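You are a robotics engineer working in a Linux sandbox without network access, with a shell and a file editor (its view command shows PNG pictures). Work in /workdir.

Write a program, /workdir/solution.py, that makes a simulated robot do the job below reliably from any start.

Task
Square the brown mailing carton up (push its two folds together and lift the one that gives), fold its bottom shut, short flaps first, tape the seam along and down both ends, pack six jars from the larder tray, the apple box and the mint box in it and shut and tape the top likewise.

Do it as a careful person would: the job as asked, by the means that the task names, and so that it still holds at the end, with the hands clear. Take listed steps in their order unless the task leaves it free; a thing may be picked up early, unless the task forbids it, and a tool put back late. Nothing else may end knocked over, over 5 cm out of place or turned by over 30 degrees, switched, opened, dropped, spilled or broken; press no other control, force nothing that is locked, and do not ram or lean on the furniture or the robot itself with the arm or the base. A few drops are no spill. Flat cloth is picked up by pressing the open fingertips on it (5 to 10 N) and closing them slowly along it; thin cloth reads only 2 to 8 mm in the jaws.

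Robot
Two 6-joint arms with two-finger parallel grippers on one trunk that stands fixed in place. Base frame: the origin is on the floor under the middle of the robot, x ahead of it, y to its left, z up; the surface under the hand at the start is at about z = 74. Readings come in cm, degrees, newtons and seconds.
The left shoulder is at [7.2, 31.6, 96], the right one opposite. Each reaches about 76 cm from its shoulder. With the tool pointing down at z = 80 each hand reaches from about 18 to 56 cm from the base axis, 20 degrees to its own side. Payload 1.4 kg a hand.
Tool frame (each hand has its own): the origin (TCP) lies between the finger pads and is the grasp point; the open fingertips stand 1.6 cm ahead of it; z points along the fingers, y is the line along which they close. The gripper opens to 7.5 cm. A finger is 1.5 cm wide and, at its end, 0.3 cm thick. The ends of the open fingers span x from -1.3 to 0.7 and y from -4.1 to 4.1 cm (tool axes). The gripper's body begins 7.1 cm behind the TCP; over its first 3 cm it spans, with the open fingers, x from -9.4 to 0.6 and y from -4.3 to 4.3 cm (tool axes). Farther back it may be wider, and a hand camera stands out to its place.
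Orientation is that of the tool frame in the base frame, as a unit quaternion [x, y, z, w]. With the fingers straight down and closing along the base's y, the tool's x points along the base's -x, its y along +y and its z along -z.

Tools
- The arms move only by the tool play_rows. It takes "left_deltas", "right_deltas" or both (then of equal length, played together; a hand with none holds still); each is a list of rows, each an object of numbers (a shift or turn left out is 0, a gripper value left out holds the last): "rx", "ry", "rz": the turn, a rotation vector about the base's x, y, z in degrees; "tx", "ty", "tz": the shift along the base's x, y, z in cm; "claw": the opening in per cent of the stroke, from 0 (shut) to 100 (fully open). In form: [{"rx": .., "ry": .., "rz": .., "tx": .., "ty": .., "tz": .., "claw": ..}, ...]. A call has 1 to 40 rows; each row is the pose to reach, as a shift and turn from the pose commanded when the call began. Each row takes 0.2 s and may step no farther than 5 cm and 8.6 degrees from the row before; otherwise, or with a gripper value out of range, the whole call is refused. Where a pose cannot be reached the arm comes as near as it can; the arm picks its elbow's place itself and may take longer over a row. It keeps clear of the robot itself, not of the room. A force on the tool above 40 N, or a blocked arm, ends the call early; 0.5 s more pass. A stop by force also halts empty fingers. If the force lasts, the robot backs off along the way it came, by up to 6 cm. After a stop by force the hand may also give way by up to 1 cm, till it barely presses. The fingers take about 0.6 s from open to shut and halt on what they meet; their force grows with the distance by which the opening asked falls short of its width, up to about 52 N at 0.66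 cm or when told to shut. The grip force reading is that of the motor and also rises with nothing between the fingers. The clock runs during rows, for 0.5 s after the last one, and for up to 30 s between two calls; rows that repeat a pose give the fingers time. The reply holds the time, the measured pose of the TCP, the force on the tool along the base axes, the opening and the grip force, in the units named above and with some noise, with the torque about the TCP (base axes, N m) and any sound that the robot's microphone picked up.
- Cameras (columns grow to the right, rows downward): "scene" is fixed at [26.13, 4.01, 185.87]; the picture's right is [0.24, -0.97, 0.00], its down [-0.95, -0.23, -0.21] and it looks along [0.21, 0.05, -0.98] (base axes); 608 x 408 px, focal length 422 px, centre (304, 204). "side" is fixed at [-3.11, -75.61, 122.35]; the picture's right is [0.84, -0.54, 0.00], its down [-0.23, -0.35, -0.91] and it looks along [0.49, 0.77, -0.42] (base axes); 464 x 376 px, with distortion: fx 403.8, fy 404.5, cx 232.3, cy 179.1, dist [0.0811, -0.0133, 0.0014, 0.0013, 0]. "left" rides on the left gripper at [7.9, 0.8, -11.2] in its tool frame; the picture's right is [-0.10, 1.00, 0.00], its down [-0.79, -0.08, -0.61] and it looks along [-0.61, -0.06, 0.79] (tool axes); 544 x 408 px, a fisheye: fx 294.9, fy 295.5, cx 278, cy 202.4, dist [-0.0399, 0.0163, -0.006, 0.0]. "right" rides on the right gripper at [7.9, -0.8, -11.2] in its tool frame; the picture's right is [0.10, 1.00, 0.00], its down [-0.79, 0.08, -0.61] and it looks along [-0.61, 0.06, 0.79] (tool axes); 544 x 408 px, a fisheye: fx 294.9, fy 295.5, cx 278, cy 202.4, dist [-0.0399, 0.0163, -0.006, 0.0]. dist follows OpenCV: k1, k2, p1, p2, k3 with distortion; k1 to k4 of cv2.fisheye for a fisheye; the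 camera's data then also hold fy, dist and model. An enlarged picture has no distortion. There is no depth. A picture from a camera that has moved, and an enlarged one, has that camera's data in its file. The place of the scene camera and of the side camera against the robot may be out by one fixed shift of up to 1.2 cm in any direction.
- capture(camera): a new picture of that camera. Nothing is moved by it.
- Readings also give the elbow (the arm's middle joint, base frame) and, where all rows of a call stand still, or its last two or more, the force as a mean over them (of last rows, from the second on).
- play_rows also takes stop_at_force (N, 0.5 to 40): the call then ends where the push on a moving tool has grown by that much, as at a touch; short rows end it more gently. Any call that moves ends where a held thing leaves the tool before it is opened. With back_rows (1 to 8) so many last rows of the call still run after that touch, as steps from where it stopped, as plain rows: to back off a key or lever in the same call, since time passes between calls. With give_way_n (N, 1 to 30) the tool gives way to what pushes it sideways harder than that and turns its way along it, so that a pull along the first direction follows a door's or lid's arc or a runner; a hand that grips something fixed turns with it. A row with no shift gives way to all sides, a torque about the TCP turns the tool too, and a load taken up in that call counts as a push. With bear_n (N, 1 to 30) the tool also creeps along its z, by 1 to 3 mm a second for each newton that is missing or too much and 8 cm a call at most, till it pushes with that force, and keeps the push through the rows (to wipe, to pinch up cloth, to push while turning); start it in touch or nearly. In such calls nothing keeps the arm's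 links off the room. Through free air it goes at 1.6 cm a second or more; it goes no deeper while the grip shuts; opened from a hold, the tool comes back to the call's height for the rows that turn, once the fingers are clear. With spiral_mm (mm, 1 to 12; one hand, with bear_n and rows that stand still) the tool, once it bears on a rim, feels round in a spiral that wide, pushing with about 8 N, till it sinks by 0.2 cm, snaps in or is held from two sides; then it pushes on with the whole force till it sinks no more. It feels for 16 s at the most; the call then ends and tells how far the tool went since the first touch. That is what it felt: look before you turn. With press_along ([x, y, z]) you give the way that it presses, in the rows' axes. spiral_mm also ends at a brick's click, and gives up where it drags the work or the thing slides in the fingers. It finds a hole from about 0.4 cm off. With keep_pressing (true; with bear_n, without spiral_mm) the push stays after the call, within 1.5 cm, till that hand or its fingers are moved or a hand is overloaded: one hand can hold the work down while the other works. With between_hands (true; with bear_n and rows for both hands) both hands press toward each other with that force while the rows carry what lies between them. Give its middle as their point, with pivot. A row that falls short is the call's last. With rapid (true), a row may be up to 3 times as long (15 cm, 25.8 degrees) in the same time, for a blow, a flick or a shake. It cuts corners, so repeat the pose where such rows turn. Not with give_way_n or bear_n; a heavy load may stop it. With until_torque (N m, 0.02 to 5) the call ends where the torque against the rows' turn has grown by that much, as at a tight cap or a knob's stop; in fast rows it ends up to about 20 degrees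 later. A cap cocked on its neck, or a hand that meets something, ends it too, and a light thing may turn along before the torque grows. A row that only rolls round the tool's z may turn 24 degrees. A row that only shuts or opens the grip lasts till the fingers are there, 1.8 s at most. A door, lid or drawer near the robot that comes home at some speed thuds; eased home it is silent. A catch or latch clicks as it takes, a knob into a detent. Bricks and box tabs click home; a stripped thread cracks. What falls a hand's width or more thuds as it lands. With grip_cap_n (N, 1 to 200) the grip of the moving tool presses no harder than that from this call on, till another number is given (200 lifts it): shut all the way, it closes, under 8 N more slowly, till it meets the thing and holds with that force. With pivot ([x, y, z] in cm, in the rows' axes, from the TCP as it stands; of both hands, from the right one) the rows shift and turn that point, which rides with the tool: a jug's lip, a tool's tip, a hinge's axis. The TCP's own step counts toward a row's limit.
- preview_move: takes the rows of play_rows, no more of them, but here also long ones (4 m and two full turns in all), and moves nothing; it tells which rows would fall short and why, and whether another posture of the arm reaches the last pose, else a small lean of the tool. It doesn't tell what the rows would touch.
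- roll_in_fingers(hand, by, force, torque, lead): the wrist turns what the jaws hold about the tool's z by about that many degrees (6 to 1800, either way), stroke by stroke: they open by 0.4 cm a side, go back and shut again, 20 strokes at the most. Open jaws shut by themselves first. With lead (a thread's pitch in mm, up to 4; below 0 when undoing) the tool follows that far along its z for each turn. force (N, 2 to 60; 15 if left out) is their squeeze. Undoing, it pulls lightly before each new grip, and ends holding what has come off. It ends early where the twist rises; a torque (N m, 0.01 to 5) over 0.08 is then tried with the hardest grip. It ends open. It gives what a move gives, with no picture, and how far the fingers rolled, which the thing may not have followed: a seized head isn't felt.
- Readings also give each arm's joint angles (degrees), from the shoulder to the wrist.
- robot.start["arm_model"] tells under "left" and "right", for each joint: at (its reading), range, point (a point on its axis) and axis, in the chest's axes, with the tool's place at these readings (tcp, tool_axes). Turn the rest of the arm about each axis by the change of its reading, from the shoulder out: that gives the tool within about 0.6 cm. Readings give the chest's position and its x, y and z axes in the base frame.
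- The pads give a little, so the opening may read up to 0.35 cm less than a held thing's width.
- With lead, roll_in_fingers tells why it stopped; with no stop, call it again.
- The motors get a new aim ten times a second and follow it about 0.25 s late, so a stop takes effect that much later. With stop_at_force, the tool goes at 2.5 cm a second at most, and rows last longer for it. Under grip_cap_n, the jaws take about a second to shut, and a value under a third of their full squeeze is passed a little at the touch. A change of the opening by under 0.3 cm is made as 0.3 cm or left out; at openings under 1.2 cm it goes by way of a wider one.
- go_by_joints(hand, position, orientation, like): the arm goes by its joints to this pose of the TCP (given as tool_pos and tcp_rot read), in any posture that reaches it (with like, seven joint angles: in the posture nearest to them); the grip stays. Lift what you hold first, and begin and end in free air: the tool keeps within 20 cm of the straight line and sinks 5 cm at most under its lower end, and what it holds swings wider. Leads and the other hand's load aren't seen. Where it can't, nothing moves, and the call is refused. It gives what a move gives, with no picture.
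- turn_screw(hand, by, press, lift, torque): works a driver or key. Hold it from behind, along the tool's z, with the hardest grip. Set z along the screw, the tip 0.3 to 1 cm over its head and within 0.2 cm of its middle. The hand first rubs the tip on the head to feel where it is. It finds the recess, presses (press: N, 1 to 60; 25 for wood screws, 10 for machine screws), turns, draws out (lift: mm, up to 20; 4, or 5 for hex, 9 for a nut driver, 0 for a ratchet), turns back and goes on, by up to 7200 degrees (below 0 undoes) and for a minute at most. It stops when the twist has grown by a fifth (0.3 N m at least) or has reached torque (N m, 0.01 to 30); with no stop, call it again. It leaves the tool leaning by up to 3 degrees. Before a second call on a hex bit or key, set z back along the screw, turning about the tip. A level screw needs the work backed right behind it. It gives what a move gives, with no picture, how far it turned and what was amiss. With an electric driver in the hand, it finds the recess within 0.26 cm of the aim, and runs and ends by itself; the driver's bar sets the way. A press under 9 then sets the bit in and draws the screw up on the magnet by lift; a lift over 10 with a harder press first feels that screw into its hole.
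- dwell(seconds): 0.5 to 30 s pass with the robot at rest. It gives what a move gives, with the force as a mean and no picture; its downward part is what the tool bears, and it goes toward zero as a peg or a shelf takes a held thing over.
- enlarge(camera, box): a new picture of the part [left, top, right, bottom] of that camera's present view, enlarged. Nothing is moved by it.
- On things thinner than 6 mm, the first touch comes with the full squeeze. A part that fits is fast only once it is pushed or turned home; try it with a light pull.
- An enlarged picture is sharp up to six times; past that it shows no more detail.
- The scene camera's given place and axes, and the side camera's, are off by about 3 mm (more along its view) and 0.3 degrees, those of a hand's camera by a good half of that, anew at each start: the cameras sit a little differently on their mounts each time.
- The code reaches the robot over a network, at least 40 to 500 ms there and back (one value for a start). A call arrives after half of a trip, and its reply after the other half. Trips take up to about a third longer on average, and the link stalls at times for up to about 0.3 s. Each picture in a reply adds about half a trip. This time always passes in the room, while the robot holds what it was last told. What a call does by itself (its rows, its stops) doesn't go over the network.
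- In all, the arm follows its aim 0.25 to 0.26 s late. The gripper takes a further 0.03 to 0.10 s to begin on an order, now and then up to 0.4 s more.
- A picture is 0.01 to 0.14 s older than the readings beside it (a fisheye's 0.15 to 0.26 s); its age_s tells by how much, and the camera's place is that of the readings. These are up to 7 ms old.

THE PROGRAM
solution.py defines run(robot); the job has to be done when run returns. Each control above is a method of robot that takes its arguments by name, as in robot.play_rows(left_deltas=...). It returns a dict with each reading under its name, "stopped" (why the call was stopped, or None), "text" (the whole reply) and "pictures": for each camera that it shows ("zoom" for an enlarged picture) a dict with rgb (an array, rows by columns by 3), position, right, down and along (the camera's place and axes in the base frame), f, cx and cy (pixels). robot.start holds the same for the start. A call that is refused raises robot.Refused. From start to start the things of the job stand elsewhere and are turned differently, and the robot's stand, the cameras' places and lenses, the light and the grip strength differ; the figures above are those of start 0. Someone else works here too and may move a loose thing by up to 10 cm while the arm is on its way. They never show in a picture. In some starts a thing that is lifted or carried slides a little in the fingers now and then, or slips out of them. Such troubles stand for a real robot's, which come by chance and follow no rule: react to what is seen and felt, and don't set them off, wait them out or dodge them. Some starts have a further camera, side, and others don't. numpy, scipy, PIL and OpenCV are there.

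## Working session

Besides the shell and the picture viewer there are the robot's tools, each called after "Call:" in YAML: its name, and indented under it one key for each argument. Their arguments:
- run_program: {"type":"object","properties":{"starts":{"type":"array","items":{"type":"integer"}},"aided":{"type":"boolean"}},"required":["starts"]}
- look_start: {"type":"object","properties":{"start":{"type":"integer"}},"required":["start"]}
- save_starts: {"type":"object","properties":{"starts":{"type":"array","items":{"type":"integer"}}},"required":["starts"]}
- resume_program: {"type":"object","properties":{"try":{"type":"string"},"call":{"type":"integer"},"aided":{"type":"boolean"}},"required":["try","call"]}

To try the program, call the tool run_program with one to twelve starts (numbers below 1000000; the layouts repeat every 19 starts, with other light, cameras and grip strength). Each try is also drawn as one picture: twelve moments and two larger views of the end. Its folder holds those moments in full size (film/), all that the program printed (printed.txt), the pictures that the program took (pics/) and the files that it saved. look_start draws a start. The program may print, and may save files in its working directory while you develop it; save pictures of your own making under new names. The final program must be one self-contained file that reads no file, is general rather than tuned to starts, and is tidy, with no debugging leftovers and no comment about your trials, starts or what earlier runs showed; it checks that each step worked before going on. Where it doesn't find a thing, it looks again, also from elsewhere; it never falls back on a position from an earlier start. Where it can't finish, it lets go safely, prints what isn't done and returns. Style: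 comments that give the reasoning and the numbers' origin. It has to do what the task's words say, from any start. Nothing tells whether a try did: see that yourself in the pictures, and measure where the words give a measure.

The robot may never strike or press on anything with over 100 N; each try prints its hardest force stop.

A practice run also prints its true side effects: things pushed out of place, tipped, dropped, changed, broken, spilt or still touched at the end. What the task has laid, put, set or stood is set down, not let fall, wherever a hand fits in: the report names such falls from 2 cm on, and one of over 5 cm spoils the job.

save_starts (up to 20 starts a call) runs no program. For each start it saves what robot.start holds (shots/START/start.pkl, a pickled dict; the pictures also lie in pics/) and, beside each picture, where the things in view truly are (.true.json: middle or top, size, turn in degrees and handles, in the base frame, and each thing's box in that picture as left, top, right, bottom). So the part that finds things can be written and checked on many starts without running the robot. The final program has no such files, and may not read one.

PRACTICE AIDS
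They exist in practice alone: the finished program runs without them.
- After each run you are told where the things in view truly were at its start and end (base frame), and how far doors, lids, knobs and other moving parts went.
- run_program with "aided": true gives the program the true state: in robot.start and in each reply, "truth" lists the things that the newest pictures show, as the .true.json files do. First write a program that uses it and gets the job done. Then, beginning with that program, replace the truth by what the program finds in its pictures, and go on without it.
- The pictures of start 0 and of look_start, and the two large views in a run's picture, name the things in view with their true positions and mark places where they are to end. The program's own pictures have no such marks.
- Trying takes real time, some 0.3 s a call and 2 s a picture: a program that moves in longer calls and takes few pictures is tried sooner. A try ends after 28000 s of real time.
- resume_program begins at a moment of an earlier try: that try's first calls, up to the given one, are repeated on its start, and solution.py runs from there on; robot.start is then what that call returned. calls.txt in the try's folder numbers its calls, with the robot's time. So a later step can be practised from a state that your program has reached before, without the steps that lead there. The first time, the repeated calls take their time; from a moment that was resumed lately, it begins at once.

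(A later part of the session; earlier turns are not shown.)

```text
truly, at the start (base frame, cm): brown mailing carton middle [52.1, 8.1, 74.2], turned -113.0 degrees; jar middle [59.5, 35.7, 77.7], turned -81.0 degrees; brown mailing carton inside top [48.2, 9.7, 81.8], turned -113.0 degrees; jar middle [67.4, 27.3, 77.7], turned -81.0 degrees; jar middle [67.4, 35.7, 77.7], turned -90.0 degrees; jar middle [51.6, 27.3, 77.7], turned -90.0 degrees; jar middle [51.6, 35.7, 77.7], turned -99.0 degrees; jar middle [59.5, 27.3, 77.7], turned -99.0 degrees; apple box middle [52.4, -44.8, 77.6], turned -84.0 degrees; mint box middle [67.8, -44.9, 77.6], turned -117.0 degrees; brown mailing carton right bottom flap middle [37.3, -5.8, 74.4], turned to -0.0 degrees (shut 90.0, open 0.0); brown mailing carton back bottom flap middle [38.3, -2.4, 75.1], turned to 0.0 degrees (shut 90.0, open 0.0); brown mailing carton back wall middle [46.3, -5.8, 75.1], turned to 178.0 degrees (shut 90.0, open 0.0); brown mailing carton front bottom flap middle [44.1, 11.4, 74.2], turned to 0.0 degrees (shut 90.0, open 0.0); brown mailing carton back top flap middle [54.2, -9.1, 75.1], turned to 0.0 degrees (shut 90.0, open 0.0); brown mailing carton left bottom flap middle [45.8, 14.5, 74.8], turned to 0.0 degrees (shut 90.0, open 0.0)
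truly, at the end (base frame, cm): brown mailing carton middle [48.4, 7.0, 79.0], turned -43.0 degrees; jar middle [37.0, 1.1, 78.0], turned -60.0 degrees; brown mailing carton inside top [43.2, 1.4, 74.8], turned -43.0 degrees; jar middle [36.9, 6.3, 78.0], turned -108.0 degrees; jar middle [43.1, 7.5, 78.0], turned -64.0 degrees; jar middle [42.8, 1.8, 77.6], turned -116.0 degrees; jar middle [47.6, 3.1, 77.9], turned 140.0 degrees; jar middle [41.4, -2.9, 77.6], turned -29.0 degrees; apple box middle [51.0, -2.2, 78.3], turned -39.0 degrees; mint box middle [46.0, -7.0, 78.3], turned -94.0 degrees; brown mailing carton left wall middle [35.2, 8.7, 79.0], turned to 87.4 degrees (shut 90.0, open 0.0); brown mailing carton left top flap middle [38.1, 6.3, 83.4], turned to 90.0 degrees (shut 90.0, open 0.0); larder tray middle [59.5, 31.5, 74.7], turned -90.0 degrees; brown mailing carton back wall middle [38.5, -4.7, 79.0], turned to 92.6 degrees (shut 90.0, open 0.0); brown mailing carton front top flap middle [45.8, 4.2, 83.8], turned to 90.3 degrees (shut 90.0, open 0.0)
truly, parts that move: brown mailing carton right bottom flap turns from 90 (shut) to 0 (open) degrees: -0 at the start, -0 to 108.3 on the way, 89.7 at the end; brown mailing carton back bottom flap turns from 90 (shut) to 0 (open) degrees: 0 at the start, -10.2 to 90.3 on the way, 90 at the end; brown mailing carton back wall turns from 90 (shut) to 0 (open) degrees: 178 at the start, 45 to 178 on the way, 92.6 at the end; brown mailing carton front bottom flap turns from 90 (shut) to 0 (open) degrees: 0 at the start, -0.4 to 90.3 on the way, 90 at the end; brown mailing carton back top flap turns from 90 (shut) to 0 (open) degrees: 0 at the start, -1.3 to 90.3 on the way, 90.3 at the end; brown mailing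 carton left bottom flap turns from 90 (shut) to 0 (open) degrees: 0 at the start, 0 to 99.9 on the way, 89.7 at the end; brown mailing carton left wall turns from 90 (shut) to 0 (open) degrees: 2 at the start, 2 to 114.3 on the way, 87.4 at the end; brown mailing carton right top flap turns from 90 (shut) to 0 (open) degrees: -0 at the start, -0 to 101.2 on the way, 90 at the end
Done: the carton is packed and taped.

start 276: the program ran to its end; ended at 961 s after 481 calls; force stops 0; side effects: none; picture: runs/103_start276/film.png
truly, at the start (base frame, cm): brown mailing carton middle [37.1, 5.1, 74.2], turned -98.0 degrees; jar middle [36.6, 27.3, 77.7], turned -90.0 degrees; brown mailing carton inside top [32.9, 5.7, 81.8], turned -98.0 degrees; jar middle [52.4, 35.7, 77.7], turned -90.0 degrees; jar middle [36.6, 35.7, 77.7], turned -99.0 degrees; jar middle [52.4, 27.3, 77.7], turned -81.0 degrees; jar middle [44.5, 35.7, 77.7], turned -81.0 degrees; jar middle [44.5, 27.3, 77.7], turned -99.0 degrees; apple box middle [38.1, -44.0, 77.6], turned -94.0 degrees; mint box middle [54.6, -44.8, 77.6], turned -81.0 degrees; brown mailing carton back bottom flap middle [26.4, -8.5, 75.1], turned to 0.0 degrees (shut 90.0, open 0.0); brown mailing carton right bottom flap middle [26.3, -12.0, 74.4], turned to -0.0 degrees (shut 90.0, open 0.0); brown mailing carton back wall middle [34.9, -9.7, 75.1], turned to 178.0 degrees (shut 90.0, open 0.0); brown mailing carton right wall middle [34.4, -13.2, 74.4], turned to 2.0 degrees (shut 90.0, open 0.0); larder tray middle [44.5, 31.5, 74.7], turned -90.0 degrees; brown mailing carton front bottom flap middle [28.5, 6.3, 74.2], turned to 0.0 degrees (shut 90.0, open 0.0)
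truly, at the end (base frame, cm): brown mailing carton middle [45.9, 3.1, 79.0], turned -46.0 degrees; jar middle [34.4, -2.3, 78.0], turned -46.0 degrees; brown mailing carton inside top [40.4, -2.2, 74.8], turned -46.0 degrees; jar middle [34.9, 2.8, 78.0], turned -147.0 degrees; jar middle [40.8, 3.6, 78.0], turned -171.0 degrees; jar middle [39.8, -1.9, 77.6], turned -139.0 degrees; jar middle [45.1, -0.2, 77.8], turned -157.0 degrees; jar middle [38.0, -6.9, 77.8], turned 20.0 degrees; apple box middle [47.6, -5.8, 78.3], turned -43.0 degrees; mint box middle [42.7, -10.1, 78.3], turned -97.0 degrees; larder tray middle [44.5, 31.5, 74.7], turned -90.0 degrees; red tape gun middle [48.4, -27.7, 76.9], turned -12.0 degrees; brown mailing carton back wall middle [35.3, -8.0, 79.0], turned to 92.6 degrees (shut 90.0, open 0.0); brown mailing carton back top flap middle [38.1, -5.3, 83.8], turned to 90.3 degrees (shut 90.0, open 0.0); brown mailing carton right top flap middle [45.6, -7.8, 83.4], turned to 90.0 degrees (shut 90.0, open 0.0); brown mailing carton right wall middle [48.4, -10.5, 79.0], turned to 87.4 degrees (shut 90.0, open 0.0)
truly, parts that move: brown mailing carton back bottom flap turns from 90 (shut) to 0 (open) degrees: 0 at the start, -11.1 to 90.3 on the way, 90 at the end; brown mailing carton right bottom flap turns from 90 (shut) to 0 (open) degrees: -0 at the start, -0 to 110.4 on the way, 89.7 at the end; brown mailing carton back wall turns from 90 (shut) to 0 (open) degrees: 178 at the start, 45 to 178 on the way, 92.6 at the end; brown mailing carton right wall turns from 90 (shut) to 0 (open) degrees: 2 at the start, 2 to 135 on the way, 87.4 at the end; brown mailing carton front bottom flap turns from 90 (shut) to 0 (open) degrees: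 0 at the start, -0.4 to 90.3 on the way, 90 at the end; brown mailing carton back top flap turns from 90 (shut) to 0 (open) degrees: 0 at the start, -1.3 to 90.3 on the way, 90.3 at the end; brown mailing carton right top flap turns from 90 (shut) to 0 (open) degrees: -0 at the start, -0 to 100.8 on the way, 90 at the end; brown mailing carton left top flap turns from 90 (shut) to 0 (open) degrees: 0 at the start, 0 to 99.3 on the way, 90 at the end
Done: the carton is packed and taped.

start 277: the program ran to its end; ended at 1240 s after 615 calls; force stops 0; side effects: none; picture: runs/103_start277/film.png
truly, at the start (base frame, cm): brown mailing carton middle [38.7, 4.3, 74.2], turned -87.0 degrees; jar middle [52.4, 22.3, 77.7], turned -81.0 degrees; brown mailing carton inside top [34.5, 4.1, 81.8], turned -87.0 degrees; jar middle [36.6, 22.3, 77.7], turned -90.0 degrees; jar middle [52.4, 30.7, 77.7], turned -90.0 degrees; jar middle [44.5, 30.7, 77.7], turned -81.0 degrees; jar middle [36.6, 30.7, 77.7], turned -99.0 degrees; jar middle [44.5, 22.3, 77.7], turned -99.0 degrees; apple box middle [40.7, -49.7, 77.6], turned -75.0 degrees; mint box middle [50.8, -50.4, 77.6], turned -96.0 degrees; brown mailing carton back bottom flap middle [30.8, -11.1, 75.1], turned to 0.0 degrees (shut 90.0, open 0.0); brown mailing carton front bottom flap middle [30.0, 3.8, 74.2], turned to 0.0 degrees (shut 90.0, open 0.0); brown mailing carton back wall middle [39.5, -10.7, 75.1], turned to 178.0 degrees (shut 90.0, open 0.0); brown mailing carton left bottom flap middle [30.3, 7.4, 74.8], turned to 0.0 degrees (shut 90.0, open 0.0); brown mailing carton left wall middle [38.5, 7.8, 74.8], turned to 2.0 degrees (shut 90.0, open 0.0); brown mailing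 carton back top flap middle [48.1, -10.2, 75.1], turned to 0.0 degrees (shut 90.0, open 0.0)
truly, at the end (base frame, cm): brown mailing carton middle [46.9, 5.3, 79.0], turned -48.0 degrees; jar middle [35.1, 0.4, 78.0], turned -33.0 degrees; brown mailing carton inside top [41.2, 0.2, 74.8], turned -48.0 degrees; jar middle [35.6, 5.4, 78.0], turned -157.0 degrees; jar middle [41.6, 5.9, 78.0], turned -142.0 degrees; jar middle [41.1, 0.5, 77.6], turned -146.0 degrees; jar middle [45.9, 2.0, 77.8], turned -150.0 degrees; jar middle [38.9, -3.9, 77.8], turned -108.0 degrees; apple box middle [48.6, -3.8, 78.3], turned 135.0 degrees; mint box middle [43.4, -7.7, 78.3], turned -99.0 degrees; larder tray middle [44.5, 26.5, 74.7], turned -90.0 degrees; brown mailing carton left wall middle [33.9, 8.3, 79.0], turned to 88.2 degrees (shut 90.0, open 0.0); brown mailing carton left top flap middle [36.5, 5.6, 83.7], turned to 85.6 degrees (shut 90.0, open 0.0); brown mailing carton back top flap middle [38.0, -3.3, 86.2], turned to 50.7 degrees (shut 90.0, open 0.0); brown mailing carton back wall middle [35.8, -5.3, 79.0], turned to 91.8 degrees (shut 90.0, open 0.0); brown mailing carton right top flap middle [46.2, -5.5, 83.5], turned to 88.4 degrees (shut 90.0, open 0.0)
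truly, parts that move: brown mailing carton back bottom flap turns from 90 (shut) to 0 (open) degrees: 0 at the start, -11 to 90.3 on the way, 90 at the end; brown mailing carton front bottom flap turns from 90 (shut) to 0 (open) degrees: 0 at the start, -0.2 to 90.3 on the way, 90 at the end; brown mailing carton back wall turns from 90 (shut) to 0 (open) degrees: 178 at the start, 45 to 178 on the way, 91.8 at the end; brown mailing carton left bottom flap turns from 90 (shut) to 0 (open) degrees: 0 at the start, 0 to 96.5 on the way, 89.7 at the end; brown mailing carton left wall turns from 90 (shut) to 0 (open) degrees: 2 at the start, 2 to 100.1 on the way, 88.2 at the end; brown mailing carton back top flap turns from 90 (shut) to 0 (open) degrees: 0 at the start, -1.4 to 90.3 on the way, 50.7 at the end; brown mailing carton right wall turns from 90 (shut) to 0 (open) degrees: 2 at the start, 2 to 135 on the way, 88.1 at the end; brown mailing carton right bottom flap turns from 90 (shut) to 0 (open) degrees: -0 at the start, -0 to 104.1 on the way, 89.7 at the end
Not done: tape the top, put the tape gun back (the tape gun is out of reach).
```

```bash
cd /workdir && for s in 272 277; do echo == $s; cat runs/103_start$s/printed.txt; ls runs/103_start$s; tail -5 runs/103_start$s/calls.txt | cut -c1-200; ls runs/103_start$s/pics | grep png | tr '\n' ' '; echo; done; wc -l src/*
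```

```text
== 272
Not done: tape the top, put the tape gun back (an arm cannot get to its work).
calls.txt
film
film.png
pics
printed.txt
solution.py
669 1297.5 s play_rows
670 1298.6 s play_rows
671 1299.8 s play_rows
672 1302.6 s play_rows
673 1302.8 s enlarge
000_left.png 000_right.png 000_scene.png 000_side.png 002_scene.png 003_zoom.png 004_zoom.png 005_zoom.png 006_zoom.png 008_left.png 010_right.png 012_left.png 013_right.png 016_left.png 017_right.png 020_left.png 021_right.png 023_left.png 025_right.png 027_left.png 028_right.png 031_left.png 032_right.png 035_left.png 036_right.png 038_scene.png 039_zoom.png 040_zoom.png 041_zoom.png 042_zoom.png 046_right.png 064_zoom.png 083_zoom.png 096_zoom.png 099_zoom.png 109_zoom.png 112_zoom.png 118_zoom.png 120_zoom.png 126_zoom.png 128_zoom.png 133_zoom.png 140_zoom.png 143_zoom.png 151_zoom.png 155_zoom.png 161_right.png 168_zoom.png 169_right.png 205_zoom.png 208_zoom.png 217_zoom.png 220_zoom.png 233_zoom.png 236_zoom.png 245_zoom.png 247_left.png 252_zoom.png 262_left.png 264_left.png 269_zoom.png 279_left.png 281_left.png 286_zoom.png 296_left.png 298_left.png 303_zoom.png 313_left.png 315_left.png 320_zoom.png 331_left.png 333_left.png 346_left.png 351_zoom.png 361_left.png 364_right.png 377_right.png 382_zoom.png 392_right.png 395_right.png 397_right.png 399_right.png 411_right.png 417_zoom.png 426_right.png 428_zoom.png 431_zoom.png 437_zoom.png 439_zoom.png 444_zoom.png 446_zoom.png 450_zoom.png 454_zoom.png 458_zoom.png 465_zoom.png 469_zoom.png 483_zoom.png 486_zoom.png 515_zoom.png 517_zoom.png 548_zoom.png 550_zoom.png 581_zoom.png 583_zoom.png 613_zoom.png 615_zoom.png 646_zoom.png 648_zoom.png 678_zoom.png 680_zoom.png 714_zoom.png 716_right.png 728_zoom.png 
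== 277
Not done: tape the top, put the tape gun back (the tape gun is out of reach).
calls.txt
film
film.png
pics
printed.txt
solution.py
611 1223.2 s play_rows
612 1223.3 s enlarge
613 1228.6 s enlarge
614 1233.8 s enlarge
615 1239.4 s enlarge
000_left.png 000_right.png 000_scene.png 000_side.png 002_scene.png 003_zoom.png 004_zoom.png 005_zoom.png 006_zoom.png 007_zoom.png 008_zoom.png 011_left.png 012_right.png 014_left.png 015_right.png 018_left.png 019_right.png 021_left.png 023_right.png 025_left.png 026_right.png 029_left.png 030_right.png 033_left.png 034_right.png 037_left.png 038_right.png 041_scene.png 042_zoom.png 043_zoom.png 044_zoom.png 045_zoom.png 046_zoom.png 047_zoom.png 051_right.png 062_zoom.png 066_scene.png 067_zoom.png 068_zoom.png 069_zoom.png 070_zoom.png 071_zoom.png 072_zoom.png 073_scene.png 074_zoom.png 075_zoom.png 076_zoom.png 077_zoom.png 078_zoom.png 079_zoom.png 080_scene.png 081_zoom.png 082_zoom.png 083_zoom.png 084_zoom.png 085_zoom.png 086_zoom.png 090_right.png 106_zoom.png 114_zoom.png 118_zoom.png 136_zoom.png 148_zoom.png 151_zoom.png 160_zoom.png 163_zoom.png 168_zoom.png 171_zoom.png 176_zoom.png 179_zoom.png 183_zoom.png 190_zoom.png 193_zoom.png 201_zoom.png 205_zoom.png 211_right.png 218_zoom.png 219_right.png 252_zoom.png 255_zoom.png 264_zoom.png 267_zoom.png 280_zoom.png 282_zoom.png 291_zoom.png 293_left.png 298_zoom.png 308_left.png 310_left.png 315_zoom.png 325_left.png 327_left.png 332_zoom.png 342_left.png 344_left.png 349_zoom.png 358_zoom.png 361_scene.png 362_zoom.png 363_zoom.png 364_zoom.png 365_zoom.png 366_zoom.png 367_zoom.png 370_left.png 375_zoom.png 385_left.png 387_left.png 392_zoom.png 401_left.png 405_left.png 410_zoom.png 419_left.png 423_right.png 435_right.png 440_zoom.png 451_right.png 453_right.png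 458_zoom.png 468_right.png 470_zoom.png 473_zoom.png 478_zoom.png 480_zoom.png 486_zoom.png 488_zoom.png 492_zoom.png 497_zoom.png 500_zoom.png 508_zoom.png 512_zoom.png 517_right.png 523_zoom.png 524_right.png 533_right.png 539_zoom.png 540_right.png 548_zoom.png 551_scene.png 552_zoom.png 553_zoom.png 554_zoom.png 555_zoom.png 556_zoom.png 557_zoom.png 559_zoom.png 563_right.png 572_zoom.png 575_scene.png 576_zoom.png 577_zoom.png 578_zoom.png 579_zoom.png 580_zoom.png 581_zoom.png 583_zoom.png 587_right.png 593_zoom.png 594_right.png 602_right.png 609_zoom.png 610_right.png 629_zoom.png 631_zoom.png 633_zoom.png 638_right.png 650_zoom.png 653_scene.png 654_zoom.png 655_zoom.png 656_zoom.png 657_zoom.png 658_zoom.png 659_zoom.png 662_zoom.png 663_zoom.png 664_zoom.png 665_zoom.png 
   319 src/a_base.py
   293 src/b_robot.py
   112 src/c_see.py
   253 src/c_things.py
   115 src/d_calib.py
   295 src/dev.py
   365 src/e_world.py
   128 src/e_xfit.py
    74 src/f_plan.py
   108 src/g_strip.py
   373 src/h_bench.py
   655 src/i_job.py
  3090 total
```

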